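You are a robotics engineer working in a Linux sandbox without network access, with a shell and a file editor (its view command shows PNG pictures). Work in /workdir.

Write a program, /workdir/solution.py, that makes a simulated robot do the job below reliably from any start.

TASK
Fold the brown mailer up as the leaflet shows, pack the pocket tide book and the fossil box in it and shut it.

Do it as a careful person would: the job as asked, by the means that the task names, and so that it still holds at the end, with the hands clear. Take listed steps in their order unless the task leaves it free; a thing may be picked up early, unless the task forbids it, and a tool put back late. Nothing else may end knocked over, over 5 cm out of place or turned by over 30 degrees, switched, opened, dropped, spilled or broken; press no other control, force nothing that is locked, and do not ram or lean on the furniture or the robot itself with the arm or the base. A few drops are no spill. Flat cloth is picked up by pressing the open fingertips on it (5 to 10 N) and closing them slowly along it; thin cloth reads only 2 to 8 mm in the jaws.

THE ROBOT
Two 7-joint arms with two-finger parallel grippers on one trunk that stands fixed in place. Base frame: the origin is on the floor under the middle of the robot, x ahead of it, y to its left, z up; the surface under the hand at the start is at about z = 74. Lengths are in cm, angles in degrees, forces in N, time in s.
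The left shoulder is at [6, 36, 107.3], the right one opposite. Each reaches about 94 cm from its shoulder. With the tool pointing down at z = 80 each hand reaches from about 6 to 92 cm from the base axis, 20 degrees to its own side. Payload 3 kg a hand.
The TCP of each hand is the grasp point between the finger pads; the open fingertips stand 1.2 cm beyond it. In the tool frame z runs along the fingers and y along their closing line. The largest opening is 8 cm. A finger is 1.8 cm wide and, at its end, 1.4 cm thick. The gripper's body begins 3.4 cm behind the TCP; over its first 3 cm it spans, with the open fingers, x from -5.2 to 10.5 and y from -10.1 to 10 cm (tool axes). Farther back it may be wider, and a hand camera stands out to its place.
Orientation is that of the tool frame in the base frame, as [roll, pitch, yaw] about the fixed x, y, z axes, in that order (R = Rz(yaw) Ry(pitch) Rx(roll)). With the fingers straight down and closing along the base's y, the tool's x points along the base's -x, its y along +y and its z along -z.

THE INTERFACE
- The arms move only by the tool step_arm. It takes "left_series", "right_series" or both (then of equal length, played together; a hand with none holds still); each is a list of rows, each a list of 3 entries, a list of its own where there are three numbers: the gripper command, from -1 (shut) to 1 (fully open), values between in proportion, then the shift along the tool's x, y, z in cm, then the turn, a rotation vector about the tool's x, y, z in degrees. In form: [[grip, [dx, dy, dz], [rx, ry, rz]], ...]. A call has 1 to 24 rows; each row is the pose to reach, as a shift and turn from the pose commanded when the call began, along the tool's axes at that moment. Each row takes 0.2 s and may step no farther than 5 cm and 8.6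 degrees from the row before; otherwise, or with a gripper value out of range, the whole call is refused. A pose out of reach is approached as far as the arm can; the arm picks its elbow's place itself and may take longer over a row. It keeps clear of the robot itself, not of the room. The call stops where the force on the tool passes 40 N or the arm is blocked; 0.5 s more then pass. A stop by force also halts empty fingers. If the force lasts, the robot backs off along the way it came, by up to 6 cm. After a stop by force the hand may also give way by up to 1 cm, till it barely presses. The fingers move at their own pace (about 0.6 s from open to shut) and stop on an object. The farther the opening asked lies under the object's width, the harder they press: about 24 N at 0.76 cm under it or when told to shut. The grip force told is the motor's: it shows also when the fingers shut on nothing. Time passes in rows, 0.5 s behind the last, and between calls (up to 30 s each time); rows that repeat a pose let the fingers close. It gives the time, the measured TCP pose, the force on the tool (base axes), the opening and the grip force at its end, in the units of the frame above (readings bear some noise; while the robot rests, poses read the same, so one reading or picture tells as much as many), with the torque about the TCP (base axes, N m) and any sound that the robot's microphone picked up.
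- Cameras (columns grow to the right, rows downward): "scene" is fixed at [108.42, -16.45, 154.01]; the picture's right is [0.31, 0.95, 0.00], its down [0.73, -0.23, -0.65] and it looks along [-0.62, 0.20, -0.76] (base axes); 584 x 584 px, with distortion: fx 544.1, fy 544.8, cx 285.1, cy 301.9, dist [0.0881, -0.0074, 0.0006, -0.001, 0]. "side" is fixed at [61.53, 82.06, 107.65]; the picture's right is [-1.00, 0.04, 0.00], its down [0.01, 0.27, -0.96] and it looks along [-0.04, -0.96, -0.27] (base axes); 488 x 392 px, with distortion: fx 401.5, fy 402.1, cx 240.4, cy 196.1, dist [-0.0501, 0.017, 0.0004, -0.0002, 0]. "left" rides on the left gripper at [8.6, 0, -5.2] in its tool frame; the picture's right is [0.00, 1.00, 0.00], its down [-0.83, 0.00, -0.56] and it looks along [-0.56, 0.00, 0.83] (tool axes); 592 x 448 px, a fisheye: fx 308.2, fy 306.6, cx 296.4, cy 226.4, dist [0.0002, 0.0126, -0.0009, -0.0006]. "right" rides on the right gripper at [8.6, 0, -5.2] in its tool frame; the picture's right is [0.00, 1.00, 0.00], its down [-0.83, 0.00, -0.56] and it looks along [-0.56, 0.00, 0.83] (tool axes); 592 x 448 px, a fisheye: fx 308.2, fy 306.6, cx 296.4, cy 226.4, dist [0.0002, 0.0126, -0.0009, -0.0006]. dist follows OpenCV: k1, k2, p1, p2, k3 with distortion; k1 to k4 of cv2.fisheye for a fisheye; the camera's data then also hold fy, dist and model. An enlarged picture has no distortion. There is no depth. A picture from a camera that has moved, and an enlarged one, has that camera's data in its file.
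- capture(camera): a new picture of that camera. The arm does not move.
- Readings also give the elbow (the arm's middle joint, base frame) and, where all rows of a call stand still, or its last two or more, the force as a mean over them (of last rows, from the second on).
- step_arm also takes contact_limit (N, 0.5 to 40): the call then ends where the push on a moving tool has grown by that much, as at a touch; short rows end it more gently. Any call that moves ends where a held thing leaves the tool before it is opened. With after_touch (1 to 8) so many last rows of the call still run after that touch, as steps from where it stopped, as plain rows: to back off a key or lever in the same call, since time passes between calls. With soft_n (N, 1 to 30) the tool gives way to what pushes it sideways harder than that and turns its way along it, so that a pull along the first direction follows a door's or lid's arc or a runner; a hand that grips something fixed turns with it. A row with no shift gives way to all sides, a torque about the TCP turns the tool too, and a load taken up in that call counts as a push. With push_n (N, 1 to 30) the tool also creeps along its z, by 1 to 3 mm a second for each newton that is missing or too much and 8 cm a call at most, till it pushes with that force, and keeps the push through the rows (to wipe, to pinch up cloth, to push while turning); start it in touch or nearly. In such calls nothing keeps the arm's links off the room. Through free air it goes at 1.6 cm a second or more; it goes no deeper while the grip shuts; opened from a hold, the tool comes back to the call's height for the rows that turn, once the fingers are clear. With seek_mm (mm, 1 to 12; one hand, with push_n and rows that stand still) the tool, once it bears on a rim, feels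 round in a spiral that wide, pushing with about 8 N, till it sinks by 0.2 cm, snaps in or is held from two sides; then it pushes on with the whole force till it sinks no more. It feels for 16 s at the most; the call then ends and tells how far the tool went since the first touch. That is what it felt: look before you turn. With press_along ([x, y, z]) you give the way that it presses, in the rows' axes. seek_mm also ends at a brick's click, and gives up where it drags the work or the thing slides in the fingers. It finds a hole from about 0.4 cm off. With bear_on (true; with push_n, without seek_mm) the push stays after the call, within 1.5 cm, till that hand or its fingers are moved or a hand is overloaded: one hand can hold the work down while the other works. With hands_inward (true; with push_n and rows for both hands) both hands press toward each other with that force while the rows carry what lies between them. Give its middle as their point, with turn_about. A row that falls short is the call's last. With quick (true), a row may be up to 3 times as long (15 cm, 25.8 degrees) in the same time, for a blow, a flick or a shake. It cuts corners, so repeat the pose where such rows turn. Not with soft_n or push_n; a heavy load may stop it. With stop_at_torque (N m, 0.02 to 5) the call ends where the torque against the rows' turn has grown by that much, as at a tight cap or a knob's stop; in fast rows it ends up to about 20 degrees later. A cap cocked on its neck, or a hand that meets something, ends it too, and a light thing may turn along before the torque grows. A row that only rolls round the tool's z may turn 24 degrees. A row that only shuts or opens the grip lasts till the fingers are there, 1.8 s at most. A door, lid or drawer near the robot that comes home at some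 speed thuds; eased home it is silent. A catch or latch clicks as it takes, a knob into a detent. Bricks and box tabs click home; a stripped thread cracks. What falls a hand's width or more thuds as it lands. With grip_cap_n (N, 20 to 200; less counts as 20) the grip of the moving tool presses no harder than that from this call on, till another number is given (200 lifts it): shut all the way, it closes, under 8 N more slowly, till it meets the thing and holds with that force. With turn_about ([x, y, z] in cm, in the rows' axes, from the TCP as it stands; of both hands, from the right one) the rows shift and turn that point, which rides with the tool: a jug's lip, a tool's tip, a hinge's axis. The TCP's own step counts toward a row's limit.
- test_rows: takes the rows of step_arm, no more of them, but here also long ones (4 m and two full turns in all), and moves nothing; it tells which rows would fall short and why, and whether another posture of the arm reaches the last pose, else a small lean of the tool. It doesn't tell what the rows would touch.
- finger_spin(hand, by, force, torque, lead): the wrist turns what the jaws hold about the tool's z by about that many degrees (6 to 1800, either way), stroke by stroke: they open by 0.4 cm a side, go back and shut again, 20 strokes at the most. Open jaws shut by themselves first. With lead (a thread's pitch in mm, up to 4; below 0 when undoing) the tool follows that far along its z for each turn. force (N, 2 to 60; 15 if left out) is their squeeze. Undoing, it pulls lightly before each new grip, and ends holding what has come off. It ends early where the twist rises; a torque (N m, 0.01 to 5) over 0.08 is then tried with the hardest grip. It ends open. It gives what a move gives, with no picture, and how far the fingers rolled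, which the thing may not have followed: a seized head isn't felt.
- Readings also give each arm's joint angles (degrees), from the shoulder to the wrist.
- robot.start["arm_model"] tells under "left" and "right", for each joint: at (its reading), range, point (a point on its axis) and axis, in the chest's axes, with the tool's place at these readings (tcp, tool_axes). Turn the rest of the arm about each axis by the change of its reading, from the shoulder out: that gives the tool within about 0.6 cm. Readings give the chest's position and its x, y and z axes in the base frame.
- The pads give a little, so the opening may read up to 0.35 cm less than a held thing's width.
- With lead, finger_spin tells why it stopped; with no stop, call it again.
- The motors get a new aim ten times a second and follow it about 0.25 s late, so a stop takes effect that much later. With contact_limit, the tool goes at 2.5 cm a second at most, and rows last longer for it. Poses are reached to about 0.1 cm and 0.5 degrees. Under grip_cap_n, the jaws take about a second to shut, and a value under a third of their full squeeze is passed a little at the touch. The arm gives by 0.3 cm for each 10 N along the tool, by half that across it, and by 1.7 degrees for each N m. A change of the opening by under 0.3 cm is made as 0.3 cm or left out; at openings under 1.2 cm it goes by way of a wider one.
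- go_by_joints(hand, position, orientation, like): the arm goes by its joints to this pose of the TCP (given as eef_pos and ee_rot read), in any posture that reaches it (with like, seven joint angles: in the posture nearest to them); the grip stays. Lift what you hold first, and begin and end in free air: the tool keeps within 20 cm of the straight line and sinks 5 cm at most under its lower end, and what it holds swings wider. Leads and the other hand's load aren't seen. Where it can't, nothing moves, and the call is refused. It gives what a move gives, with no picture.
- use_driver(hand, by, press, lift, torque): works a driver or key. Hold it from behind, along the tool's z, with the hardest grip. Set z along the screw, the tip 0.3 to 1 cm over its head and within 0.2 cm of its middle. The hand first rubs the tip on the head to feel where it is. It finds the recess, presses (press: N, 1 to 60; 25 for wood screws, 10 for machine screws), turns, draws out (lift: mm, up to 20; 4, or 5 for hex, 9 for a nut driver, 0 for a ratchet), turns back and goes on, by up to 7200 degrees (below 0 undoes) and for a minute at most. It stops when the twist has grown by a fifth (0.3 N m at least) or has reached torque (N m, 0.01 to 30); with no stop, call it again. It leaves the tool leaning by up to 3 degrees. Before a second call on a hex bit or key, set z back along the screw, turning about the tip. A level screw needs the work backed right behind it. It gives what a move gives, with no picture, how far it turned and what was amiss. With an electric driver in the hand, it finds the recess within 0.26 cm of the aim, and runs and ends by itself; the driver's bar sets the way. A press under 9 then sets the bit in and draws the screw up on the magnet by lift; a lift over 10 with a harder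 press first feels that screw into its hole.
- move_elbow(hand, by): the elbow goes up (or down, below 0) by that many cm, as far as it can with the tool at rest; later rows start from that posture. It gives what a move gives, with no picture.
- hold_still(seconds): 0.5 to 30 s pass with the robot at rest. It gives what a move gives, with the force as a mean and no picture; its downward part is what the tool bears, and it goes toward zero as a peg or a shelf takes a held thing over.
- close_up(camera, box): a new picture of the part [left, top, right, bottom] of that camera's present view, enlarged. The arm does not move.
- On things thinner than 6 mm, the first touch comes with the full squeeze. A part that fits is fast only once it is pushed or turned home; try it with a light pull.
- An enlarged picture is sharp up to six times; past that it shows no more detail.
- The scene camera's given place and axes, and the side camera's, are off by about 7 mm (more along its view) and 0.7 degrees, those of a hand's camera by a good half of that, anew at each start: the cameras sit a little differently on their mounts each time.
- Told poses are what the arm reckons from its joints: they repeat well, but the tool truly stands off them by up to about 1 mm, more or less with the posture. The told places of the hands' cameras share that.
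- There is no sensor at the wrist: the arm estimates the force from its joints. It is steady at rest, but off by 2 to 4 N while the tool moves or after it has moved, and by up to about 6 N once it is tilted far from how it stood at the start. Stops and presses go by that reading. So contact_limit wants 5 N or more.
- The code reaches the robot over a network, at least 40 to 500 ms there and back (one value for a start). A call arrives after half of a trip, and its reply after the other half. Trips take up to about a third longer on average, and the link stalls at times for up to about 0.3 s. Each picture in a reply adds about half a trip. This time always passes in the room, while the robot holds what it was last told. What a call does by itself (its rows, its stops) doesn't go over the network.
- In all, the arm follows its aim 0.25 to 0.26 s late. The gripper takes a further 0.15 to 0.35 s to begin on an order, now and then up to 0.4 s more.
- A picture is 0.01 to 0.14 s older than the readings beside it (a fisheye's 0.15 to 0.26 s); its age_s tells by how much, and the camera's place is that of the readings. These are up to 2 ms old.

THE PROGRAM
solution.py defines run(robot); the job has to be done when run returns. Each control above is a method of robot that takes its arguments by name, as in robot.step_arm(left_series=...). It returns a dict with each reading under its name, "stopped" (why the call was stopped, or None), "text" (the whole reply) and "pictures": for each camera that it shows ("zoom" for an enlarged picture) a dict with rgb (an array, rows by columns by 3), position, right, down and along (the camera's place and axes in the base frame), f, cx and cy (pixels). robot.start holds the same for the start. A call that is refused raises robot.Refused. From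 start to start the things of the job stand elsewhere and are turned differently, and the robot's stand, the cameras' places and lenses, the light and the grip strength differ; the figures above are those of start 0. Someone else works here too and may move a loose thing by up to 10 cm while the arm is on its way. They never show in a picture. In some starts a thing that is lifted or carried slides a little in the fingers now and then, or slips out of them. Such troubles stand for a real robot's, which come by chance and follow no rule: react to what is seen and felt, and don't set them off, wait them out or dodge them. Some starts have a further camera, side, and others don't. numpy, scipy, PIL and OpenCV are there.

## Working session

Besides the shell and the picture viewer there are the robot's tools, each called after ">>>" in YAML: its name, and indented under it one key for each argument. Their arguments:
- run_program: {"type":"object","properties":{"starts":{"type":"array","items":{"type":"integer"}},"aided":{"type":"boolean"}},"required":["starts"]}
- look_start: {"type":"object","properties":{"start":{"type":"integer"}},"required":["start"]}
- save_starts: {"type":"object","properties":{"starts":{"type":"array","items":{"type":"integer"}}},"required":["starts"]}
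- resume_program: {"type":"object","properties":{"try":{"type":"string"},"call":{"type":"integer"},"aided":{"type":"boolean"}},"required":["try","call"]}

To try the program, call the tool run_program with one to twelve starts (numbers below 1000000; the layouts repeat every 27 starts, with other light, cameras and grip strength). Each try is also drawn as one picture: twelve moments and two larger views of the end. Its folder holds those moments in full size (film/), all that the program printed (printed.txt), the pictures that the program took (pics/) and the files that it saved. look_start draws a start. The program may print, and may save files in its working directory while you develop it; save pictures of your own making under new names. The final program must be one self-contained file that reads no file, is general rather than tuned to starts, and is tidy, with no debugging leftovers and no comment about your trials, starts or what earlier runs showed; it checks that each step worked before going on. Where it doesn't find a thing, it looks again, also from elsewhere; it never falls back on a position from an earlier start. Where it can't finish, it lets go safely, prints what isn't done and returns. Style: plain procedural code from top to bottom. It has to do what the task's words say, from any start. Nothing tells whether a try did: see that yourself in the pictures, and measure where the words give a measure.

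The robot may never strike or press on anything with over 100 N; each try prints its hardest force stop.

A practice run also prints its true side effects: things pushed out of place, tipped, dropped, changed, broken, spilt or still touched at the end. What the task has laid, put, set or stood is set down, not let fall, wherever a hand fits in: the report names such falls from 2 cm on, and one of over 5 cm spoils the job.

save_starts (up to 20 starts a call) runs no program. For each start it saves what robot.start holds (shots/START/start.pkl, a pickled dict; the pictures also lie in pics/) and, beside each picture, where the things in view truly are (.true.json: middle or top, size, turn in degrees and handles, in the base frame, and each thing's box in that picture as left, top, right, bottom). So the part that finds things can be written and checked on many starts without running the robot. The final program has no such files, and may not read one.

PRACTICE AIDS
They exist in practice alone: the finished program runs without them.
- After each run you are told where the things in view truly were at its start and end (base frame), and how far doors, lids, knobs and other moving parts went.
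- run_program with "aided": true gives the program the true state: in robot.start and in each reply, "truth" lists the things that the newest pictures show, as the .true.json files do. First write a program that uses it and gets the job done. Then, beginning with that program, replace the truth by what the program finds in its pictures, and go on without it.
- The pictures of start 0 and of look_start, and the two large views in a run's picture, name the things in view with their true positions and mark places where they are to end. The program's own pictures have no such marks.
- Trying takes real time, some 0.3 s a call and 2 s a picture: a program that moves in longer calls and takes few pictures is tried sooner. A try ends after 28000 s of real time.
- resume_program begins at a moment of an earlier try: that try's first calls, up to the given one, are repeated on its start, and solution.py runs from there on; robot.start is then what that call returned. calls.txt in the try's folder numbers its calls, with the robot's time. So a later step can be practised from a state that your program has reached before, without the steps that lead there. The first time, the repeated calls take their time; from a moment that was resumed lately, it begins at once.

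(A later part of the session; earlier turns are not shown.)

```bash
cd /workdir && ls && wc -l src/* && cat src/10_model* src/20_vision*
```

```text
__pycache__
dev
flt.sh
mk.sh
mont.py
pics
pr.sh
rep
runs
shots
solution.py
src
start0
tmp
  147 src/10_model.py
  196 src/20_vision.py
  176 src/30_motion.py
  184 src/40_survey.py
  318 src/50_fold.py
  205 src/60_pack.py
   82 src/70_run.py
 1308 total
"""Fold the mailer as the leaflet shows, pack the tide book and the fossil box, and shut it.

Lengths are in cm, angles in degrees, forces in N. Motions are laid out in the mailer's own
frame: the origin is on the desk under the middle of its floor, u runs to the right, v toward
the lid and z up. A pose is (position, rotation matrix, finger gap).
"""
from contextlib import suppress

import cv2
import numpy as np
from scipy import ndimage
from scipy.spatial.transform import Rotation

DESK = 74.0
HALF = 0.13  # half the thickness of the card
HANDS = ('left', 'right')
SIGN = {'left': -1, 'right': 1}
OTHER = {'left': 'right', 'right': 'left'}
U, V, Z = np.eye(3)


class Setback(Exception):
    """A step did not go as planned; it may be tried again after a new look."""


def sin(angle):
    return np.sin(np.radians(angle))


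def cos(angle):
    return np.cos(np.radians(angle))


def turn(axis, angle):
    return Rotation.from_rotvec(np.asarray(axis, float) * angle, degrees=True).as_matrix()


def unit(vectors):
    return vectors / np.linalg.norm(vectors, axis=-1, keepdims=True).clip(1e-9)


# ------------------------------------------------------------------ the shape of the mailer

def symmetric(*corners):
    return list(corners) + [(-u, v) for u, v in corners[::-1]]


# name: (parent, a point of the crease, direction away from the crease, outline when flat)
PANELS = {
    'floor': (None, (0, 5.65), (0, -1), symmetric((8.8, -5.65), (8.8, 5.65))),
    'front': ('floor', (0, -5.65), (0, -1), symmetric((8.4, -11.35), (8.4, -5.65))),
    'back': ('floor', (0, 5.65), (0, 1), symmetric((8.4, 5.65), (8.4, 11.5))),
    'lid': ('back', (0, 11.5), (0, 1), symmetric((7.6, 11.5), (7.6, 22.35))),
    'tuck': ('lid', (0, 22.35), (0, 1),
             symmetric((7.1, 22.35), (7.1, 25.35), (6.82, 26.4), (6.05, 27.17), (5, 27.45))),
}
EAR = [(8.4, 5.85), (13.5, 5.85), (13.5, 9.6), (11.1, 11), (8.4, 11)]
for _hand, _s in SIGN.items():
    for _name, _parent, _outline in (
            ('outer', 'floor', [(8.8, -5.72), (14.65, -5.72), (14.65, 5.72), (8.8, 5.72)]),
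            ('top', _hand + ' outer', [(14.65, -5.3), (15.35, -5.3), (15.35, 5.3), (14.65, 5.3)]),
            ('inner', _hand + ' top', [(15.35, -5.3), (21.05, -5), (21.05, 5), (15.35, 5.3)]),
            ('front ear', 'front', [(u, -v) for u, v in EAR]),
            ('back ear', 'back', EAR),
            ('wing', 'lid', [(7.55, 11.7), (8.3, 11.75), (9.2, 12.2), (10.9, 13.7), (12.58, 16.2),
                             (12.58, 19.8), (7.55, 21.55)])):
        PANELS[f'{_hand} {_name}'] = (_parent, (_s * _outline[0][0], 0), (_s, 0),
                                      [(_s * u, v) for u, v in _outline])


def panel_frames(state):
    """Rotations and offsets that take each panel from the flat blank to its folded place.

    The angle of 'floor' is the tilt of the whole mailer about its back crease.
    """
    frames = {None: (np.eye(3), np.zeros(3))}
    for name, (parent, point, out, _) in PANELS.items():
        R, t = frames[parent]
        crease = np.array([*point, HALF])
        fold = turn((out[1], -out[0], 0), state[name])
        frames[name] = R @ fold, t + R @ (crease - fold @ crease)
    return frames


def on_panel(name, state, point):
    R, t = panel_frames(state)[name]
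    return t + R @ np.asarray(point, float)


def panel_sides(outline):
    """Start, end and outward normal of each side of a convex outline."""
    a = np.array([(u, v, HALF) for u, v in outline])
    b = np.roll(a, -1, axis=0)
    out = unit(np.cross(b - a, Z))
    return a, b, out * np.sign(out[0] @ (a[0] - a.mean(0)))


def sample_panels():
    """Points along the panels' edges and over their faces: rows of point, direction, panel."""
    edges, faces = [], []
    for index, (_, _, _, outline) in enumerate(PANELS.values()):
        a, b, out = panel_sides(outline)
        for start, end, normal in zip(a, b, out):
            count = int(np.linalg.norm(end - start) / 0.95)
            edges += [(*start + (end - start) * (k + 0.5) / count, *normal, index)
                      for k in range(count)]
        us, vs = (np.linspace(low + 0.35, high - 0.35, int((high - low) / 1.6) + 1)
                  for low, high in zip(a.min(0)[:2], a.max(0)[:2]))
        faces += [(u, v, HALF, *Z, index) for u in us for v in vs
                  if (np.sum(((u, v, HALF) - a) * out, axis=1) < -0.3).all()]
    return np.array(edges), np.array(faces)


SIDES = [panel_sides(panel[3]) for panel in PANELS.values()]
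EDGES, FACES = sample_panels()


def room_frames(state):
    """The panels' rotations and offsets in the robot's base frame, as two arrays."""
    frames = panel_frames(state)
    R, t = (np.array([frames[name][k] for name in PANELS]) for k in (0, 1))
    yaw = turn(Z, state['yaw'])
    return yaw @ R, t @ yaw.T + (state['x'], state['y'], DESK)


def placed(samples, frames):
    """Points, directions and face normals of samples in the base frame."""
    R, t = (part[samples[:, 6].astype(int)] for part in frames)
    return (np.einsum('nij,nj->ni', R, samples[:, :3]) + t,
            np.einsum('nij,nj->ni', R, samples[:, 3:6]), R[:, :, 2])


def hit_distances(frames, eye, rays):
    """How far each ray from the eye goes till it meets each panel (inf where it misses)."""
    distances = []
    for R, t, (corners, _, out) in zip(*frames, SIDES):
        start, way = (eye - t) @ R, rays @ R
        far = (HALF - start[2]) / (way[:, 2] + 1e-12)
        inside = ((start + far[:, None] * way) @ out.T < np.sum(corners * out, axis=1)).all(1)
        distances.append(np.where(inside & (far > 0), far, np.inf))
    return np.array(distances)


# What is known of the mailer (its place and crease angles) and of how each hand camera sits
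# on its mount (a shift and a turn in the camera's axes).
MOUNT = {hand: [(hand, k) for k in range(6)] for hand in HANDS}
box = dict.fromkeys(['x', 'y', 'yaw', *PANELS, *MOUNT['left'], *MOUNT['right']], 0.0)


# ------------------------------------------------------------------ seeing

def prepare(hand, picture):
    """A hand camera's picture as redness, yellowness and brightness, with the desk's tint fixed."""
    logs = np.log(cv2.GaussianBlur(np.asarray(picture['rgb'], np.float32), (0, 0), 0.8) + 8)
    tones = np.dstack([logs[..., 0] - logs[..., 1], logs[..., 1] - logs[..., 2], logs[..., 1]])
    green = (tones[..., 0] < -0.1) & (tones[..., 1] > 0.08)
    if green.mean() > 0.05:
        tones[..., :2] -= np.median(tones[green][:, :2], axis=0) - (-0.22, 0.2)
    return {'hand': hand, 'tones': tones, 'picture': picture}


def is_card(tones):
    return (tones[..., 0] > 0.04) & (tones[..., 0] < 0.34) & (tones[..., 1] > 0.16)


def is_desk(tones):
    return (tones[..., 0] < -0.08) & (tones[..., 0] > -0.42) & (tones[..., 1] > 0.09)


def largest(mask):
    labels, count = ndimage.label(mask)
    return labels == 1 + np.argmax(np.bincount(labels.ravel(), minlength=2)[1:]) if count else mask


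def camera(view, state):
    """The place of a view's camera and its right, down and forward axes as rows."""
    picture = view['picture']
    axes = np.array([picture[key] for key in ('right', 'down', 'along')], float)
    error = np.array([state[key] for key in MOUNT[view['hand']]])
    return picture['position'] + error[:3] @ axes, turn(error[3:], 1) @ axes


def tones_at(view, state, points):
    """What the view shows at points of the base frame; zero outside the picture."""
    eye, axes = camera(view, state)
    picture = view['picture']
    x, y, z = axes @ (points.reshape(-1, 3) - eye).T
    radius = np.hypot(x, y) + 1e-9
    angle = np.arctan2(radius, z)
    scale = angle * np.polyval([*picture['dist'][::-1], 1], angle ** 2) / radius
    shape = (len(points), -1)
    columns = (picture['cx'] + picture['f'] * scale * x).reshape(shape).astype(np.float32)
    rows = (picture['cy'] + picture['fy'] * scale * y).reshape(shape).astype(np.float32)
    return cv2.remap(view['tones'], columns, rows, cv2.INTER_LINEAR).reshape(points.shape)


def visible_edges(view, state):
    """The edge samples that should show in a view: samples, points, ways across and along."""
    frames = room_frames(state)
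    eye = camera(view, state)[0]
    points, out, normal = placed(EDGES, frames)
    along = np.cross(normal, out)
    rays = unit(points - eye)
    across = unit(np.cross(along, rays))
    facing = np.sum(across * out, axis=1)
    across *= np.sign(facing)[:, None]
    depth = np.linalg.norm(points - eye, axis=1)
    hidden = hit_distances(frames, eye, unit(points - 0.05 * across - eye)).min(0) < depth - 0.5
    beyond = hit_distances(frames, eye, unit(points + 0.3 * across - eye))
    alike = np.abs(np.sum(frames[0][beyond.argmin(0), :, 2] * normal, axis=1)) > cos(25)
    blends = (beyond.min(0) < depth - 0.9) | (alike & (beyond.min(0) < depth + 0.9))
    keep = ~hidden & ~blends & (np.abs(facing) > 0.015)
    glare = 0.0025 * depth  # bright card looks a little wider than it is
    points = points + across * (glare + HALF * np.abs(np.sum(across * normal, axis=1)))[:, None]
    return EDGES[keep], points[keep], across[keep], along[keep]


def find_edges(view, state, reach):
    """For each visible edge sample: how far off the picture's edge lies, and how clear it is."""
    samples, points, across, along = visible_edges(view, state)
    if not len(samples):
        return samples, across, np.zeros(0), np.zeros(0)
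    steps = 0.07 * np.arange(-int(reach / 0.07) - 3, int(reach / 0.07) + 4)
    lines = points[:, None] + steps[:, None] * across[:, None]
    tones = np.mean([tones_at(view, state, lines + shift * along[:, None])
                     for shift in (-0.3, -0.1, 0.1, 0.3)], axis=0)
    inner, outer = tones[:, 1:-5], tones[:, 5:-1]
    drop = inner - outer
    strength = 3 * drop[..., 0].clip(0) + 2 * np.abs(drop[..., 1]) + 1.5 * np.abs(drop[..., 2])
    strength *= is_card(tones[:, :-6]) & (outer[..., 2] > 2.6)
    offsets = steps[3:-3]
    best = (strength * np.exp(-0.5 * (offsets / reach) ** 2)).argmax(1)
    return samples, across, offsets[best], (strength[np.arange(len(best)), best] / 0.5).clip(0, 1)


def refine(views, state, doubt, reaches=(1.0, 0.6, 0.4, 0.3)):
    """Fit the values named in doubt (name: how far off it may be) to the edges in the views."""
    names, sigma = list(doubt), np.array(list(doubt.values()), float)
    state, change = dict(state), np.zeros(len(doubt))
    for reach in reaches:
        trials = [state] + [{**state, name: state[name] + 0.05} for name in names]
        frames = [room_frames(trial) for trial in trials]
        slopes, offsets, weights = [], [], []
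        for view in views:
            samples, across, offset, clear = find_edges(view, state, reach)
            cameras = [camera(view, trial) for trial in trials]
            seen = np.array([(placed(samples, frame)[0] - eye) @ axes.T
                             for frame, (eye, axes) in zip(frames, cameras)])
            slopes.append(np.sum((seen[1:] - seen[0]) * (across @ cameras[0][1].T), 2).T / 0.05)
            offsets.append(offset)
            weights.append(clear ** 2)
        J, offset, weight = (np.concatenate(part) for part in (slopes, offsets, weights))
        step = np.zeros(len(names))
        for scale in (reach, reach / 2, reach / 3, reach / 3):
            w = weight / (1 + ((offset - J @ step) / scale) ** 2) ** 2 / 0.2 ** 2
            step = np.linalg.solve(J.T @ (J * w[:, None]) + np.diag(sigma ** -2),
                                   J.T @ (w * offset) - change / sigma ** 2)
        change += step
        state.update({name: state[name] + amount for name, amount in zip(names, step)})
    return state


def agreement(views, state):
    """How well the views bear out a state: a score to compare by, and the share of edges seen."""
    faces = placed(FACES, room_frames(state))[0]
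    clear = np.concatenate([find_edges(view, state, 0.22)[3] for view in views])
    bare = sum(is_desk(tones_at(view, state, faces)).sum() for view in views)
    return np.sum(clear - 0.3) - 1.5 * bare, np.sum(clear > 0.4) / max(len(clear), 1)


def search(views, state, span, turns):
    """Try places within span of the state's, at these turns, for the most card under the faces."""
    shifts = np.arange(-span, span + 1, 1.5)
    shifts = np.array([(x, y, 0) for x in shifts for y in shifts])
    best, most = state, -np.inf
    for yaw in state['yaw'] + np.asarray(turns, float):
        points = shifts[:, None] + placed(FACES[::2], room_frames({**state, 'yaw': yaw}))[0]
        tones = [tones_at(view, state, points) for view in views]
        score = sum(is_card(part).sum(1) - is_desk(part).sum(1) for part in tones)
        if score.max() > most:
            most, (x, y, _) = score.max(), shifts[score.argmax()]
            best = {**state, 'x': state['x'] + x, 'y': state['y'] + y, 'yaw': yaw}
    return refine(views, best, {'x': 3, 'y': 3, 'yaw': 8}, (2.0, 1.5, 1.0, 0.6))


def crease_score(views, state, name):
    """How well the views bear out the edges and faces that swing with a crease."""
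    frames, swung = room_frames(state), room_frames({**state, name: state[name] + 30})
    score = 0.0
    for view in views:
        samples, _, _, clear = find_edges(view, state, 0.22)
        swings = np.linalg.norm(placed(samples, swung)[0] - placed(samples, frames)[0], axis=1) > 0.6
        score += np.sum(clear[swings] - 0.3)
        score -= 1.5 * is_desk(tones_at(view, state, placed(FACES, frames)[0])).sum()
    return score


def fit(views, state, loose):
    """Bring a state up to date. The loose creases may be far from the angles expected."""
    doubt = {'x': 0.8, 'y': 0.8, 'yaw': 2.5, 'front': 1.5, 'back': 1.5, 'lid': 1.0}
    state = refine(views, state, doubt, (0.7, 0.4))
    for name in loose:
        angles = np.arange(-42 if 'ear' in name or 'wing' in name else 0, 118, 3.0)
        scores = [crease_score(views, {**state, name: angle}, name) for angle in angles]
        state[name] = angles[np.argmax(scores - np.abs(angles - state[name]) / 15)]
        doubt[name] = 5
    return refine(views, state, doubt, (0.5, 0.4, 0.3))


# name: (the hand that packs it, length, width)
GOODS = {'tide book': ('left', 7.6, 5.2), 'fossil box': ('right', 6.6, 4.8)}
GOODS_HEIGHT, BOARD_HEIGHT = 1.7, 0.8


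def has_colour(name, tones):
    if name == 'tide book':
        return (tones[..., 0] < -0.33) & (tones[..., 1] < 0.1) & (tones[..., 1] > -0.14)
    return (tones[..., 0] > 0.45) & (tones[..., 0] - 1.5 * tones[..., 1] > 0.2)


def spot_goods(name, view, near, span, base):
    """Middle, yaw and base height of a thing in a view, within span of near; None if not seen."""
    _, length, width = GOODS[name]
    steps = np.arange(-span, span, 0.1)
    plane = np.stack(np.meshgrid(near[0] + steps, near[1] + steps, [DESK + base + GOODS_HEIGHT],
                                 indexing='ij'), -1)[:, :, 0]
    mask = ndimage.binary_opening(has_colour(name, tones_at(view, box, plane)), iterations=1)
    points = plane[largest(ndimage.binary_closing(mask, iterations=4))][:, :2]
    if len(points) < 300:
        return None
    corners = cv2.boxPoints(cv2.minAreaRect(points.astype(np.float32)))
    sides = sorted([corners[1] - corners[0], corners[2] - corners[1]], key=np.linalg.norm)[::-1]
    if np.abs(np.linalg.norm(sides, axis=1) - (length, width)).max() > 2:
        return None
    axes, middle = unit(np.array(sides, float)), corners.mean(0).astype(float)
    for axis, size in zip(axes, (length, width)):
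        away = axis * np.sign(axis @ (middle - camera(view, box)[0][:2]))
        middle += away * (np.percentile(points @ away, 99.7) - size / 2 - middle @ away)
    ring = [middle + (a * (length / 2 + 1), b * (width / 2 + 1)) @ axes
            for a in (-1, -0.5, 0, 0.5, 1) for b in (-1, -0.5, 0, 0.5, 1) if 1 in (abs(a), abs(b))]
    around = tones_at(view, box, np.array([(x, y, DESK) for x, y in ring]))
    low = np.mean(is_desk(around) | is_card(around)) > 0.75
    return (*middle, np.degrees(np.arctan2(axes[0, 1], axes[0, 0])), 0.0 if low else BOARD_HEIGHT)
```

```bash
cd /workdir && cat src/30_motion* src/40_survey*
```

```text
# ------------------------------------------------------------------ moving

# The robot, its last reply, its last views of the mailer and all that it has heard.
link = {'robot': None, 'reply': None, 'views': [], 'heard': []}
# The frame that poses are given in: the mailer's own, once that lies square to the robot.
work = {'x': 55.0, 'y': 0.0, 'yaw': -90.0}
# For each hand: the pose last commanded (base frame) and what the hand is busy with.
aim = {}
duty = dict.fromkeys(HANDS)


def to_room(pose, place=work):
    yaw = turn(Z, place['yaw'])
    return yaw @ pose[0] + (place['x'], place['y'], DESK), yaw @ pose[1], pose[2]


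def to_work(pose):
    yaw = turn(Z, work['yaw'])
    return (pose[0] - (work['x'], work['y'], DESK)) @ yaw, yaw.T @ pose[1], pose[2]


def reading(hand):
    reply = link['reply']
    R = Rotation.from_euler('xyz', reply[hand + '_ee_rot'], degrees=True).as_matrix()
    return np.array(reply[hand + '_eef_pos'], float), R, min(8.0, reply[hand + '_finger_gap'])


def now(hand):
    return to_work(aim[hand])


def real(hand):
    return to_work(reading(hand))


def tool(hand, azimuth, outward=0, backward=0):
    """Fingers down, the camera toward the azimuth (0 outward, -90 front), the wrist leaning."""
    x = np.array([SIGN[hand] * cos(azimuth), sin(azimuth), 0])
    return turn((-backward, SIGN[hand] * outward, 0), 1) @ np.stack([x, np.cross(x, Z), -Z], 1)


def at(point, R, gap, across=0.0):
    """The pose with the fingertips' end at point, or that spot across the closing line there."""
    return np.asarray(point, float) - R @ (0, across, 1.2), R, gap


def moved(pose, shift=(0, 0, 0), gap=None):
    return pose[0] + shift, pose[1], pose[2] if gap is None else gap


def finger(hand, azimuth, toward):
    """Which finger (-1 or 1) of a hand at this azimuth stands toward the given direction."""
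    return int(np.sign(tool(hand, azimuth)[:2, 1] @ toward))


def finger_points(gap, sides=(-1, 1)):
    """Points up the four long edges of each finger, in the tool frame."""
    up = np.linspace(0, 4.6, 47)
    width, thickness = np.interp(up, (0, 3.3), (0.9, 1.05)), np.interp(up, (0, 3.3), (1.4, 2.6))
    return np.array([np.stack([a * width, side * (gap / 2 + b * thickness), 1.2 - up], 1)
                     for side in sides for a in (-1, 1) for b in (0, 1)])


def standing(point, R, gap):
    """The pose with the middle of the lowest fingertip corners at point."""
    corners = finger_points(gap)[:, 0] @ R.T
    lowest = corners[corners[:, 2] < corners[:, 2].min() + 0.02]
    return np.asarray(point, float) - lowest.mean(0), R, gap


def line(a, b, step=4.5):
    """Rows from pose a to pose b, at most step apart."""
    spin = Rotation.from_matrix(a[1].T @ b[1]).as_rotvec(degrees=True)
    count = int(np.ceil(max(np.linalg.norm(b[0] - a[0]) / step, np.linalg.norm(spin) / 8.2, 1)))
    return [(a[0] + (b[0] - a[0]) * t, a[1] @ turn(spin, t), b[2])
            for t in np.arange(1, count + 1) / count]


def route(hand, *stops):
    """Rows from where the hand is through the stops, each a pose or a (pose, step) pair."""
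    rows = [now(hand)]
    for stop in stops:
        pose, step = stop if len(stop) == 2 else (stop, 4.5)
        rows += line(rows[-1], pose, step)
    return rows[1:]


def series(hand, rows):
    p0, R0, _ = aim[hand]
    return [[float(np.clip(gap / 4 - 1, -1, 1)), ((p - p0) @ R0).tolist(),
             Rotation.from_matrix(R0.T @ R).as_rotvec(degrees=True).tolist()] for p, R, gap in rows]


def play(paths, carrying=False, **options):
    """Move the hands along their rows together. True where contact_limit ended the move."""
    paths = {hand: [to_room(row) for a, b in zip([now(hand), *rows], rows) for row in line(a, b, 4.8)]
             for hand, rows in paths.items()}
    count = max(len(rows) for rows in paths.values())
    paths = {hand: rows + rows[-1:] * (count - len(rows)) for hand, rows in paths.items()}
    size, done = int(np.ceil(count / np.ceil(count / 24))), 0
    while done < count:
        part = {hand: rows[done:done + size] for hand, rows in paths.items()}
        reply = link['reply'] = link['robot'].step_arm(
            **{hand + '_series': series(hand, rows) for hand, rows in part.items()}, **options)
        link['heard'].append(str(reply.get('heard') or ''))
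        aim.update({hand: rows[-1] for hand, rows in part.items()})
        short = [hand for hand in HANDS if hand + ' hand out of reach' in reply['text']]
        for hand in HANDS if reply['stopped'] else short:
            aim[hand] = (*reading(hand)[:2], aim[hand][2])
        if not reply['stopped'] and not short:
            done += size
        elif 'left the tool' in reply['text'] and not carrying:
            done += int(reply['text'].split('stopped in row ')[1].split()[0])
        elif 'contact_limit' in options and not short and 'left the tool' not in reply['text']:
            return True
        else:
            raise Setback(reply['stopped'] or 'a pose is out of reach')
    return False


def go(hand, *stops, **options):
    return play({hand: route(hand, *stops)}, **options)


def grip(hand, gap):
    """Open or shut the fingers where they are."""
    go(hand, *[moved(now(hand), gap=gap)] * 3)


def wait(seconds):
    link['reply'] = link['robot'].hold_still(seconds=seconds)


def lookout(hand):
    """Where a hand waits: clear of the work, with all of the mailer in its camera's view."""
    return at((SIGN[hand] * 19, -7, 26), tool(hand, 0, 15), 8)


ELBOW_OUT = (-90, 58, 108, 147, -48, 62, -38)  # the forearms leave each other room
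ELBOW_UP = (18, -20, 0, 151, 20, 46, -83)  # suits a wrist that leans or turns toward the robot


def take_posture(hand, joints):
    """Have a free arm at its lookout, in the posture nearest to these joint angles."""
    position, R, _ = to_room(lookout(hand))
    off = np.abs(np.subtract(link['reply'][hand + '_joint angles'], joints)[:3]).max()
    if off > 25 or np.linalg.norm(reading(hand)[0] - position) > 1:
        with suppress(link['robot'].Refused):
            link['reply'] = link['robot'].go_by_joints(
                hand=hand, position=position.tolist(), like=list(joints),
                orientation=Rotation.from_matrix(R).as_euler('xyz', degrees=True).tolist())
            aim[hand] = (*reading(hand)[:2], aim[hand][2])


def home(*hands):
    """Take free hands up and out to their lookouts."""
    paths = {}
    for hand in hands:
        pose = now(hand)
        aside = np.maximum(pose[0] * (SIGN[hand], 1, 1), (17, -7, 18)) * (SIGN[hand], 1, 1)
        paths[hand] = route(hand, (aside, *pose[1:]), lookout(hand))
    try:
        play(paths)
    except Setback:
        if link['reply']['stopped'] or min(real(hand)[0][2] for hand in hands) < 14:
            raise
    for hand in hands:
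        duty[hand] = 'looking'
        take_posture(hand, ELBOW_OUT)


def photograph(*hands):
    wait(0.5)
    return [prepare(hand, link['robot'].capture(camera=hand)['pictures'][hand]) for hand in hands]


# ------------------------------------------------------------------ taking stock

def look_around():
    """Pictures of the desk from three more places for each hand, and from the lookouts."""
    views = []
    for azimuth, u, v, z in ((-90, 20, -11, 31), (50, 22, 8, 28), (-30, 24, -2, 24)):
        play({hand: route(hand, at((SIGN[hand] * u, v, z), tool(hand, azimuth), 8)) for hand in HANDS})
        views += photograph(*HANDS)
    home(*HANDS)
    return views + photograph(*HANDS)


CELL = 0.5
GRID = np.stack(np.meshgrid(np.arange(15, 115, CELL), np.arange(-65, 65, CELL), [DESK],
                            indexing='ij'), -1)[:, :, 0]
BORDER = 3.25  # the wooden rim round the green top
# Maps over GRID: how far a place is from things on the desk, and from the desk's front edge.
desk = {}


def map_desk(views):
    """Note where the desk is free, counting the place of the flat mailer as free."""
    green = np.any([is_desk(tones_at(view, box, GRID)) for view in views], axis=0)
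    green = ndimage.binary_opening(green, iterations=2)
    eye = np.array([box['x'], box['y'], 300])
    covered = np.isfinite(hit_distances(room_frames(box), eye, unit(GRID.reshape(-1, 3) - eye)))
    covered = ndimage.binary_dilation(covered.any(0).reshape(green.shape), iterations=2)
    free = largest(ndimage.binary_closing(green | covered, iterations=2))
    ys, xs = GRID[0, :, 1], GRID[(green & free).argmax(0), 0, 0]
    use = (green & free).any(0) & (np.abs(ys) < 45)
    for slack in (3, 1.5, 1):
        edge = np.polyval(np.polyfit(ys[use], xs[use], 1), ys)
        use &= xs < edge + slack
    desk['inside'] = GRID[..., 0] - edge + BORDER
    desk['clear'] = CELL * ndimage.distance_transform_edt(free | (desk['inside'] < 6))


def read_map(name, places, points):
    """A map's values under points (u, v) of the mailer, for each of the places (x, y, yaw)."""
    x, y, yaw = np.moveaxis(np.asarray(places, float)[..., None], -2, 0)
    u, v = np.transpose(points)
    spots = [x + u * cos(yaw) - v * sin(yaw) - GRID[0, 0, 0],
             y + u * sin(yaw) + v * cos(yaw) - GRID[0, 0, 1]]
    return ndimage.map_coordinates(desk[name], np.array(spots) / CELL, order=1, mode='nearest')


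def crowding(places, room=2.5):
    """A cost for the flat mailer's edges coming nearer than room to other things."""
    return (room - read_map('clear', places, EDGES[::3, :2]).min(-1)).clip(0) ** 2


def unfitness(places, jutting):
    """A cost for working on the blank at these places, with its front wall jutting out or not."""
    x, y, yaw = np.moveaxis(np.asarray(places, float), -1, 0)
    beside = read_map('clear', places, [(-22, -2), (-22, 2), (22, -2), (22, 2)]).min(-1)
    margin = read_map('inside', places, [(0, -5.65)])[..., 0]
    depth = (margin - 1.5) ** 2 if jutting else (3.5 - margin).clip(0) ** 2 + ((x - 50) / 2.5) ** 2
    return (crowding(places) + 0.3 * (4 - beside).clip(0) ** 2 + depth
            + (y / 5) ** 2 + ((yaw + 90) / 5) ** 2)


def mailer_place():
    return np.array([box['x'], box['y'], box['yaw']])


def best_place(jutting):
    places = np.stack(np.meshgrid(np.arange(34, 62, 0.5), np.arange(-16, 17, 1.0),
                                  np.arange(-100, -79, 2.0)), -1).reshape(-1, 3)
    return places[unfitness(places, jutting).argmin()]


def lies_well(jutting):
    return unfitness(mailer_place(), jutting) < unfitness(best_place(jutting), jutting) + 1.5


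def follow_mailer():
    """Lay the work frame on the mailer, or only near it while that lies askew."""
    work.update(x=box['x'], y=box['y'], yaw=box['yaw'])
    if abs(box['yaw'] + 90) > 30:
        middle = placed(FACES, room_frames(box))[0].mean(0)
        work.update(x=np.clip(middle[0] - 4, 48, 60), y=np.clip(middle[1], -12, 12), yaw=-90.0)


def look(*loose, around=False):
    """Look at the mailer with the free hands. Returns how far it lies from where it was thought."""
    free = [hand for hand in HANDS if duty[hand] == 'looking']
    views = look_around() if around else photograph(*free)
    for hand in free:
        if any(name.startswith(hand) and name.endswith(('ear', 'wing')) for name in loose):
            go(hand, at((SIGN[hand] * 9, -2, 26), tool(hand, 0), 8))
            views += photograph(hand)
            home(hand)
    state = fit(views, box, loose)
    score, share = agreement(views, state)
    if share < 0.6:
        other = fit(views, search(views[-2:], box, 13.5, range(-48, 49, 6)), loose)
        if agreement(views, other)[0] > score + 5:
            state, share = other, agreement(views, other)[1]
    if share < 0.3:
        raise Setback('the mailer is not to be seen')
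    shift = np.hypot(state['x'] - box['x'], state['y'] - box['y']) + abs(state['yaw'] - box['yaw']) / 6
    box.update(state, yaw=(state['yaw'] + 270) % 360 - 270)
    link['views'] = views
    follow_mailer()
    return shift


def take_stock():
    """Find the blank, learn by it how the hand cameras sit, and map the desk and the goods."""
    play({hand: route(hand, moved(now(hand), Z * max(0, 28 - now(hand)[0][2]))) for hand in HANDS})
    doubt = {'x': 3, 'y': 3, 'yaw': 5, **dict.fromkeys(MOUNT['left'] + MOUNT['right'], 0.45)}
    for shift in (0, 8, -16):
        work['y'] += shift
        views = look_around()
        found = search(views[::3], {**box, 'x': 60, 'y': 0}, 27, range(-270, 90, 8))
        found = refine(views, found, doubt, (1.6, 1.2, 0.8, 0.5, 0.3, 0.3))
        if agreement(views, found)[1] > 0.75:
            box.update(found)
            map_desk(views)
            note_goods(views)
            follow_mailer()
            return home(*HANDS)
    raise Setback('the blank is not to be seen')


def confirm():
    """Just before a touch: make sure that the mailer is still where it was."""
    if look() > 1:
        raise Setback('the mailer has been moved')


# ------------------------------------------------------------------ sliding the blank

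PRESS_SPOTS = np.array(symmetric((4.5, 25.2), (10.5, 17.5), (11.5, 8), (19.3, 3), (19.3, -3),
                                 (11.5, -8), (5, -9.5)))


def plan_slide(goal):
    """Places for the blank on its way to the goal: to an open spot, round on it, and on."""
    start = mailer_place()
    spots = np.stack(np.meshgrid(np.arange(42, 72, 1.5), np.arange(-16, 17, 1.5)), -1).reshape(-1, 2)
    spots = spots[read_map('inside', np.c_[spots, 0 * spots[:, 0]], [(0, 0)])[:, 0] > 11]
    swing = goal[2] - start[2]
    ways = []
    for total in (swing, swing - np.copysign(360, swing))[:1 + (abs(swing) > 120)]:
        yaws = start[2] + np.linspace(0, total, 31)
        middles = np.stack([-4.5 * sin(yaws), 4.5 * cos(yaws)], 1)
        for spot in spots:
            spin = np.c_[spot - middles, yaws]
            ways.append(np.r_[np.linspace(start, spin[0], 10, endpoint=False), spin[:-1],
                              np.linspace(spin[-1], (*goal[:2], yaws[-1]), 11)])
    ways = np.array(ways)
    lengths = np.linalg.norm(np.diff(ways, axis=1) * (1, 1, 0.35), axis=2)
    return ways[np.sum(lengths * (1 + 2 * crowding(ways[:, 1:], 2)), axis=1).argmin()]


def slide_blank(jutting):
    """One stroke: both hands press lightly on far ends of the blank and take it along."""
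    way = plan_slide(best_place(jutting))
    way = way[np.abs(way[:, 2] - way[0, 2]) < 40]
    middle_yaw = (way[0, 2] + way[-1, 2]) / 2
    spots = PRESS_SPOTS[read_map('inside', way, PRESS_SPOTS).min(0) > 2]
    leftward = spots @ (sin(middle_yaw), cos(middle_yaw))
    spot = {'left': spots[leftward.argmax()], 'right': spots[leftward.argmin()]}

    def pose(hand, place, z):
        R = turn(Z, -90 - middle_yaw) @ tool(hand, -90, 0, -8)
        return to_work(to_room(standing((*spot[hand], z), R, 0), dict(zip(('x', 'y', 'yaw'), place))))

    play({hand: route(hand, pose(hand, way[0], 9)) for hand in HANDS})
    duty.update(left='working', right='working')
    play({hand: route(hand, (pose(hand, way[0], 0.7), 1.3), (pose(hand, way[0], 0.1), 0.12))
          for hand in HANDS})
    lengths = np.r_[0, np.linalg.norm(np.diff(way, axis=0) * (1, 1, 0.37), axis=1).cumsum()]
    marks = np.linspace(0, lengths[-1], int(lengths[-1] / 0.6) + 3)
    way = np.transpose([np.interp(marks, lengths, column) for column in way.T])
    play({hand: [pose(hand, place, 0.1) for place in way] for hand in HANDS})
    play({hand: route(hand, (pose(hand, way[-1], 1), 0.5), pose(hand, way[-1], 9)) for hand in HANDS})
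    box.update(zip(('x', 'y', 'yaw'), way[0] + 0.9 * (way[-1] - way[0])))
    follow_mailer()
    home(*HANDS)
    box.update(search(photograph(*HANDS), box, 6, range(-18, 19, 6)))
```

```bash
cd /workdir && cat src/50_fold*
```

```text
# ------------------------------------------------------------------ folding

def behind(panel, state, point, out, R, gap, overlap, side):
    """The pose with a finger on the back of a panel, reaching overlap past its edge at point."""
    Q, t = panel_frames(state)[panel]
    out = np.array([*out, 0.0])
    along = np.cross(Z, out)
    corners = finger_points(gap, side) @ (Q.T @ R).T
    shift = -overlap - (corners[:, 0] @ out).min()
    under = corners[corners @ out + shift <= 0]
    top = under[:, 2].max()
    touch = np.average(under @ along, weights=np.exp((under[:, 2] - top) / 0.3))
    return t + Q @ (np.array([*point, 0.0]) + out * shift - along * touch - Z * top), R, gap


def folder(hand, crease, panel, out, side, keys, **angles):
    """A function that gives the rows in which a finger leads a crease from one angle to another.

    The finger (side) lies behind the panel at the edge that faces out. Each key is: angle, u and
    v of the touch, overlap, finger gap, and the tool's azimuth, outward and backward lean.
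    """
    keys, state = np.array(keys, float), {**box, 'floor': 0, **angles}

    def pose(angle):
        u, v, overlap, gap, *lean = (np.interp(angle, keys[:, 0], key) for key in keys.T[1:])
        return behind(panel, {**state, crease: angle}, (u, v), out, tool(hand, *lean), gap, overlap, side)

    def rows(start, end):
        return [pose(angle) for angle in np.linspace(start, end, int(np.ceil(abs(end - start) / 5)) + 1)]
    return rows


def hold_down(hand, u, v, R, force):
    """Press the blank on the desk with both fingertips."""
    pose = standing((u, v, 2 * HALF), R, 8)
    duty[hand] = 'working'
    go(hand, moved(pose, 9 * Z))
    if duty[OTHER[hand]] == 'looking':
        confirm()
    go(hand, (moved(pose, 0.4 * Z), 1.3), (moved(pose, -Z * force / 28), 0.12))


def hold_flap(hand):
    """Hold the blank by the side flap, unless the hand does so already."""
    if duty[hand] != 'holding the flap':
        hold_down(hand, SIGN[hand] * 16.5, 0, tool(hand, 0, 24), 28)
        duty[hand] = 'holding the flap'
        look()


def release(hand):
    """Lift a hand off the blank and take it to its lookout."""
    if duty[hand] != 'looking':
        go(hand, (moved(now(hand), 6 * Z), 2))
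        home(hand)


def raise_front():
    """Get a finger under the front wall, where it juts over the desk's edge, and stand it up."""
    hold_down('right', 6, 6.2, tool('right', 0, 24), 22)
    fold = folder('left', 'front', 'front', (0, -1), [finger('left', 0, (0, -1))],
                  [(0, -3, -11.35, 1.2, 8, 0, 0, -31), (25, -3, -11.35, 1.3, 8, 0, 0, -28),
                   (60, -3, -11.35, 1.4, 6, 0, 4, -18), (100, -3, -11.35, 1.4, 4, 0, 8, -8)])
    first = box['front'] - 4
    pose = fold(first, first)[0]
    duty['left'] = 'working'
    go('left', at((-6, -10, 7), tool('left', 0, 0, -8), 8), (moved(pose, -2 * V), 1.5), (pose, 0.6))
    box['front'] = 47
    play({'left': fold(first, 98) + fold(98, 98) * 3 + fold(98, 40)})
    go('left', moved(now('left'), -V), (at((-6, -10, 10), tool('left', 0), 8), 2))
    go('right', (moved(now('right'), 6 * Z), 2))
    home(*HANDS)


def start_back():
    """With the back wall held down, lift the floor by the front wall: the back crease starts."""
    take_posture('left', ELBOW_UP)
    hold_down('right', 6, 12.8, tool('right', 0, 26), 22)
    fold = folder('left', 'floor', 'front', (0, -1), [finger('left', 0, (0, -1))],
                  [(0, -5, -11.35, 3.7, 6, 0, 4, -25), (50, -5, -11.35, 3.8, 6, 0, 8, -8)], front=66)
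    pose = fold(0, 0)[0]
    above = at((-6, -9.5, 9), tool('left', 0, 4, -4), 6)
    duty['left'] = 'working'
    go('left', above, (moved(pose, -4.3 * V), 1.5), (pose, 0.6))
    box['back'] = 22
    play({'left': fold(0, 48)})
    wait(3)
    play({'left': fold(48, 22)})
    go('right', (moved(now('right'), 6 * Z), 2))
    home('right')
    play({'left': fold(22, 0)})
    go('left', (moved(pose, -4.3 * V), 1), (above, 2))
    home('left')


def raise_back():
    """Stand the back wall up, with a finger under the side of the tuck flap."""
    hold_down('right', 9.5, -3, tool('right', -90), 22)
    fold = folder('left', 'back', 'tuck', (-1, 0), [finger('left', -45, (-1, 0))],
                  [(5, -7.1, 24, 1.6, 8, -70, 40, 0), (45, -7.1, 24, 2.0, 8, -50, 40, 0),
                   (100, -7.1, 24, 2.2, 8, -20, 40, 0)])
    first = box['back'] - 2
    pose = fold(first, first)[0]
    duty['left'] = 'working'
    go('left', moved(pose, (-5, -6, 12)), moved(pose, (-3, 0, 7)), (moved(pose, -3 * U), 1.5), (pose, 0.6))
    box['back'] = 47
    play({'left': fold(first, 95) + fold(95, 95) * 3 + fold(95, 42)})
    go('left', moved(now('left'), -4 * U), moved(now('left'), (-9, -4, 5)))
    go('right', (moved(now('right'), 6 * Z), 2))
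    home(*HANDS)


def dwell(hand):
    """Bring the hand itself, not just its aim, to the end of a fold, and let the crease set."""
    goal = now(hand)[0]
    for _ in range(3):
        missing = goal - real(hand)[0]
        go(hand, (moved(now(hand), missing * min(1.2, 0.5 / (np.linalg.norm(missing) + 1e-6))), 0.15))
    wait(10)


def overbend_front():
    """Bend the front wall far over, so that it springs back to upright."""
    hold_flap('right')
    fold = folder('left', 'front', 'front', (0, -1), [finger('left', 0, (0, -1))],
                  [(60, 3, -11.35, 1.0, 6, 0, 5, -15), (110, 3, -11.35, 2.6, 4, 0, 5, 0),
                   (130, 3, -11.35, 1.8, 4, 0, 5, 0), (160, 3, -11.35, 1.5, 4, 0, 5, 0)])
    first, top = box['front'], 149
    pose = fold(first, first)[0]
    duty['left'] = 'working'
    go('left', moved(pose, (-4, -3, 12)), moved(pose, (0, -2, 8)), (moved(pose, -2 * V), 1.5), (pose, 0.6))
    box.update({'front': 89, 'left front ear': -15, 'right front ear': -15})
    play({'left': fold(first, top)})
    dwell('left')
    play({'left': fold(top, 75)})
    go('left', moved(now('left'), -V), (moved(now('left'), (0, -1, 6)), 2))
    home('left')


def overbend_back():
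    """Lay the lid far over the front, so that the back wall springs back to upright."""
    hold_flap('right')
    fold = folder('left', 'back', 'tuck', (0, 1), (-1, 1),
                  [(40, -2, 27.45, 2, 3, 90, 10, 0), (100, -2, 27.45, 2, 3, 90, 10, 10),
                   (106, 0, 27.45, 2, 3, 90, 5, 25), (114, 2, 27.45, 12, 3, 90, 0, 20),
                   (135, 2, 27.45, 17.5, 3, 90, 0, 15), (160, 2, 27.45, 18, 3, 90, 0, 0)])
    first, top = box['back'], 148
    pose = fold(first, first)[0]
    duty['left'] = 'working'
    go('left', moved(pose, (-14, 0, 6)), moved(pose, (0, 1.3, 4)), (moved(pose, 1.3 * V), 1.5), (pose, 0.6))
    box.update({'back': 91, 'left back ear': -23, 'right back ear': -23})
    play({'left': fold(first, top)})
    dwell('left')
    play({'left': fold(top, 114)})
    R = tool('left', 90, 5, 5)
    go('left', moved(now('left'), 4 * V), at((-2, 12.5, 12), R, 3), at((-22, 12, 14), R, 3))
    home('left')


def fold_ear(hand, end):
    """Turn an ear of the front or back wall in, over the floor."""
    s, name = SIGN[hand], f'{hand} {end} ear'
    release(hand)
    hold_flap(OTHER[hand])
    if end == 'front':
        take_posture(hand, ELBOW_UP)
        fold = folder(hand, name, name, (0, -1), [finger(hand, -140, (0, -1))],
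                      [(0, s * 12.4, -11, 3.2, 4.5, -140, 0, -6),
                       (80, s * 12.6, -11, 3.2, 2, -90, 0, -5), (180, s * 12.6, -11, 3.2, 2, -90, 0, 0)])
        off, above = -1.3 * V, 7 * Z
    else:
        fold = folder(hand, name, name, (0, 1), [finger(hand, 0, (0, 1))],
                      [(-25, s * 13.5, 11, 2.4, 8, 28, 29, 2), (0, s * 13.6, 11, 2.9, 7.5, 12, 31, 0),
                       (20, s * 13.0, 11, 2.9, 6, 5, 31, 0),
                       (60, s * 12.6, 11, 2.7, 3.5, -45, 16, -14), (105, s * 12.6, 11, 2.4, 3, -90, 0, -8)])
        off, above = V, np.array([s * 6, 0, 3])
    first = box[name]
    pose = fold(first, first)[0]
    duty[hand] = 'working'
    go(hand, moved(pose, off + above + (s * 3, 0, 4)), moved(pose, off + above), (moved(pose, off), 1.5),
       (pose, 0.6))
    box[name] = 90
    play({hand: fold(first, 175) + fold(175, 175) * 5 + fold(175, 80)})
    go(hand, moved(now(hand), s * 0.7 * U), (moved(now(hand), (s * 0.7, 0, 7)), 2))
    home(hand)


def right_wall(end):
    """Press down on the top edge of an ear: its wall comes upright."""
    hand, t = 'left', -1 if end == 'front' else 1
    release(OTHER[hand])
    take_posture(hand, ELBOW_UP)
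    R = tool(hand, -90, 0, -27 if end == 'back' else 0)

    def edge(angle):
        point = on_panel(f'{hand} {end} ear', {**box, end: angle}, (-11.0, t * 11.15, HALF))
        return standing(point - t * 0.3 * V, R, 0)

    first, last = edge(box[end]), edge(91)
    duty[hand] = 'working'
    go(hand, moved(first, (-8, -4, 8)), moved(first, (0, -1, 4)))
    confirm()
    box[end] = 89
    go(hand, (moved(first, 0.8 * Z), 1.5), (first, 0.4), (last, 0.25), (moved(last, -0.55 * Z), 0.15))
    wait(1)
    go(hand, (moved(last, (0, -1.5, 5)), 1.5))
    home(hand)


def hold_wall(hand):
    """Pinch the front wall, unless the hand does so already, and hold it upright."""
    if duty[hand] == 'holding the wall':
        return
    s, R = SIGN[hand], tool(hand, 0, 32)

    def pose(angle, gap):
        return at((s * 5.2, -5.65 - 4.3 * cos(angle) / sin(angle), 4.3), R, gap)

    first = pose(box['front'], 3)
    duty[hand] = 'working'
    go(hand, moved(first, (s * 4, 0, 7)))
    confirm()
    go(hand, (moved(first, (s * 1.5, 0, 2.5)), 2.5), (first, 1.2))
    grip(hand, 0)
    go(hand, (pose(87, 0), 0.3), (moved(pose(87, 0), -0.53 * Z), 0.15))
    duty[hand] = 'holding the wall'
    if not 0.1 < real(hand)[2] < 0.8:
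        raise Setback('the fingers missed the front wall')
    look('front')


def let_go(hand):
    """Undo a pinch and draw the fingers off along their own line."""
    if duty[hand] == 'looking':
        return
    pose = (real(hand)[0], now(hand)[1], now(hand)[2])
    go(hand, (pose, 0.3))
    grip(hand, 3)
    go(hand, (moved(pose, -6 * pose[1][:, 2], 3), 2))
    home(hand)


def raise_side(hand):
    """Tip the box, so that a finger gets under a side flap, and stand that flap up."""
    other, s = OTHER[hand], SIGN[hand]
    let_go(hand)
    let_go(other)
    hold_wall(other)
    pivot = 8.9 if box[other + ' outer'] > 80 else 21
    tipping, axis = np.degrees(5.3 / (21 + pivot)), -s * pivot * U
    held, hoist = now(other), real(other)[0][2] - now(other)[0][2] + 0.4

    def tipped(share, lifted):
        Q = turn(-s * V, tipping * share)
        return axis + Q @ (held[0] - axis) + Z * hoist * lifted, Q @ held[1], 0

    def pose(u, z, lean=30):
        return at((s * u, -0.4, z), tool(hand, -90, lean), 5, 2.5 * finger(hand, -90, (s, 0)))

    def edge(angle, overlap, slack=0.0):
        return pose(8.8 + 12.2 * cos(angle) - overlap * sin(30) + slack,
                    HALF + 12.2 * sin(angle) - overlap * cos(30))

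    shares, under = np.linspace(0, 1, 9), pose(20.3, 2.9)
    duty[hand] = 'working'
    go(hand, moved(under, (s * 3, 0, 8)), (moved(under, s * 3 * U), 1.5))
    play({other: [tipped(0, share) for share in shares[::2]] + [tipped(share, 1) for share in shares]})
    go(hand, (under, 0.6), (edge(24, 2.5, 0.35), 0.6))
    box[hand + ' outer'] = 47
    play({other: [tipped(1 - share, 1 - share) for share in shares],
          hand: [edge(24 + 6 * share, 2.5 - 0.4 * share, 0.35 * (1 - share)) for share in shares]})
    play({hand: [edge(angle, np.interp(angle, (30, 60), (2.1, 1.6))) for angle in np.linspace(30, 60, 8)]
          + [pose(8.93 + 10.4 * cos(angle), HALF + 10.4 * sin(angle), min(30, 92 - angle))
             for angle in np.linspace(62, 94, 7)]})
    wait(1)
    go(hand, (moved(now(hand), (s * 2, 0, 3.5)), 1), (moved(now(hand), (s * 8, 0, 3.5)), 2))
    home(hand)


def clicks():
    return sum(sound.count('click') for sound in link['heard'])


def roll_side(hand, wanted):
    """Roll the inner wall over the ears and push it down till the wanted clicks are heard."""
    s, R = SIGN[hand], tool(hand, -90)
    let_go(hand)
    hold_wall(OTHER[hand])

    def pushing(angle):
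        return at((s * (8.8 + 9.9 * cos(angle)), -0.4, 9.9 * sin(angle)),
                  tool(hand, -90, np.interp(angle, (60, 100), (25, 0))), 4,
                  3.4 * finger(hand, -90, (-s, 0)))

    def rolling(u, z, gap):
        return at((s * (u + gap / 2), -0.4, z), R, gap)

    duty[hand] = 'working'
    if box[hand + ' inner'] < 45:
        first = box[hand + ' outer']
        pose = pushing(first - 3)
        go(hand, moved(pose, (s * 2.5, 0, 6)), (moved(pose, s * 2.5 * U), 1.5), (pose, 0.8))
        play({hand: [pushing(angle) for angle in np.linspace(first, 104, 12)]})
    else:
        go(hand, rolling(9, 14, 4))
    box.update({f'{hand} {name}': angle for name, angle in (
        ('outer', 90), ('top', 82), ('inner', 97), ('front ear', 90), ('back ear', 90))})
    go(hand, *[(rolling(*key), 0.4) for key in ((7.0, 9.2, 4), (6.3, 8.3, 4), (5.9, 7.3, 4), (5.7, 6.4, 4),
                                                (5.7, 3.4, 4), (5.7, 1.8, 3.5))])
    for key in ((6.2, 1.8, 3.0), (6.7, 1.9, 2.4), (7.2, 2.0, 1.8), (7.7, 2.1, 1.2), (8.42, 2.3, 0)):
        go(hand, *[rolling(*key)] * 3)
    for z in (1.0, 0.7, 0.45, 0.2):
        if clicks() < wanted:
            go(hand, (rolling(8.42, z, 0), 0.15))
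    let_go(hand)
    let_go(OTHER[hand])
```

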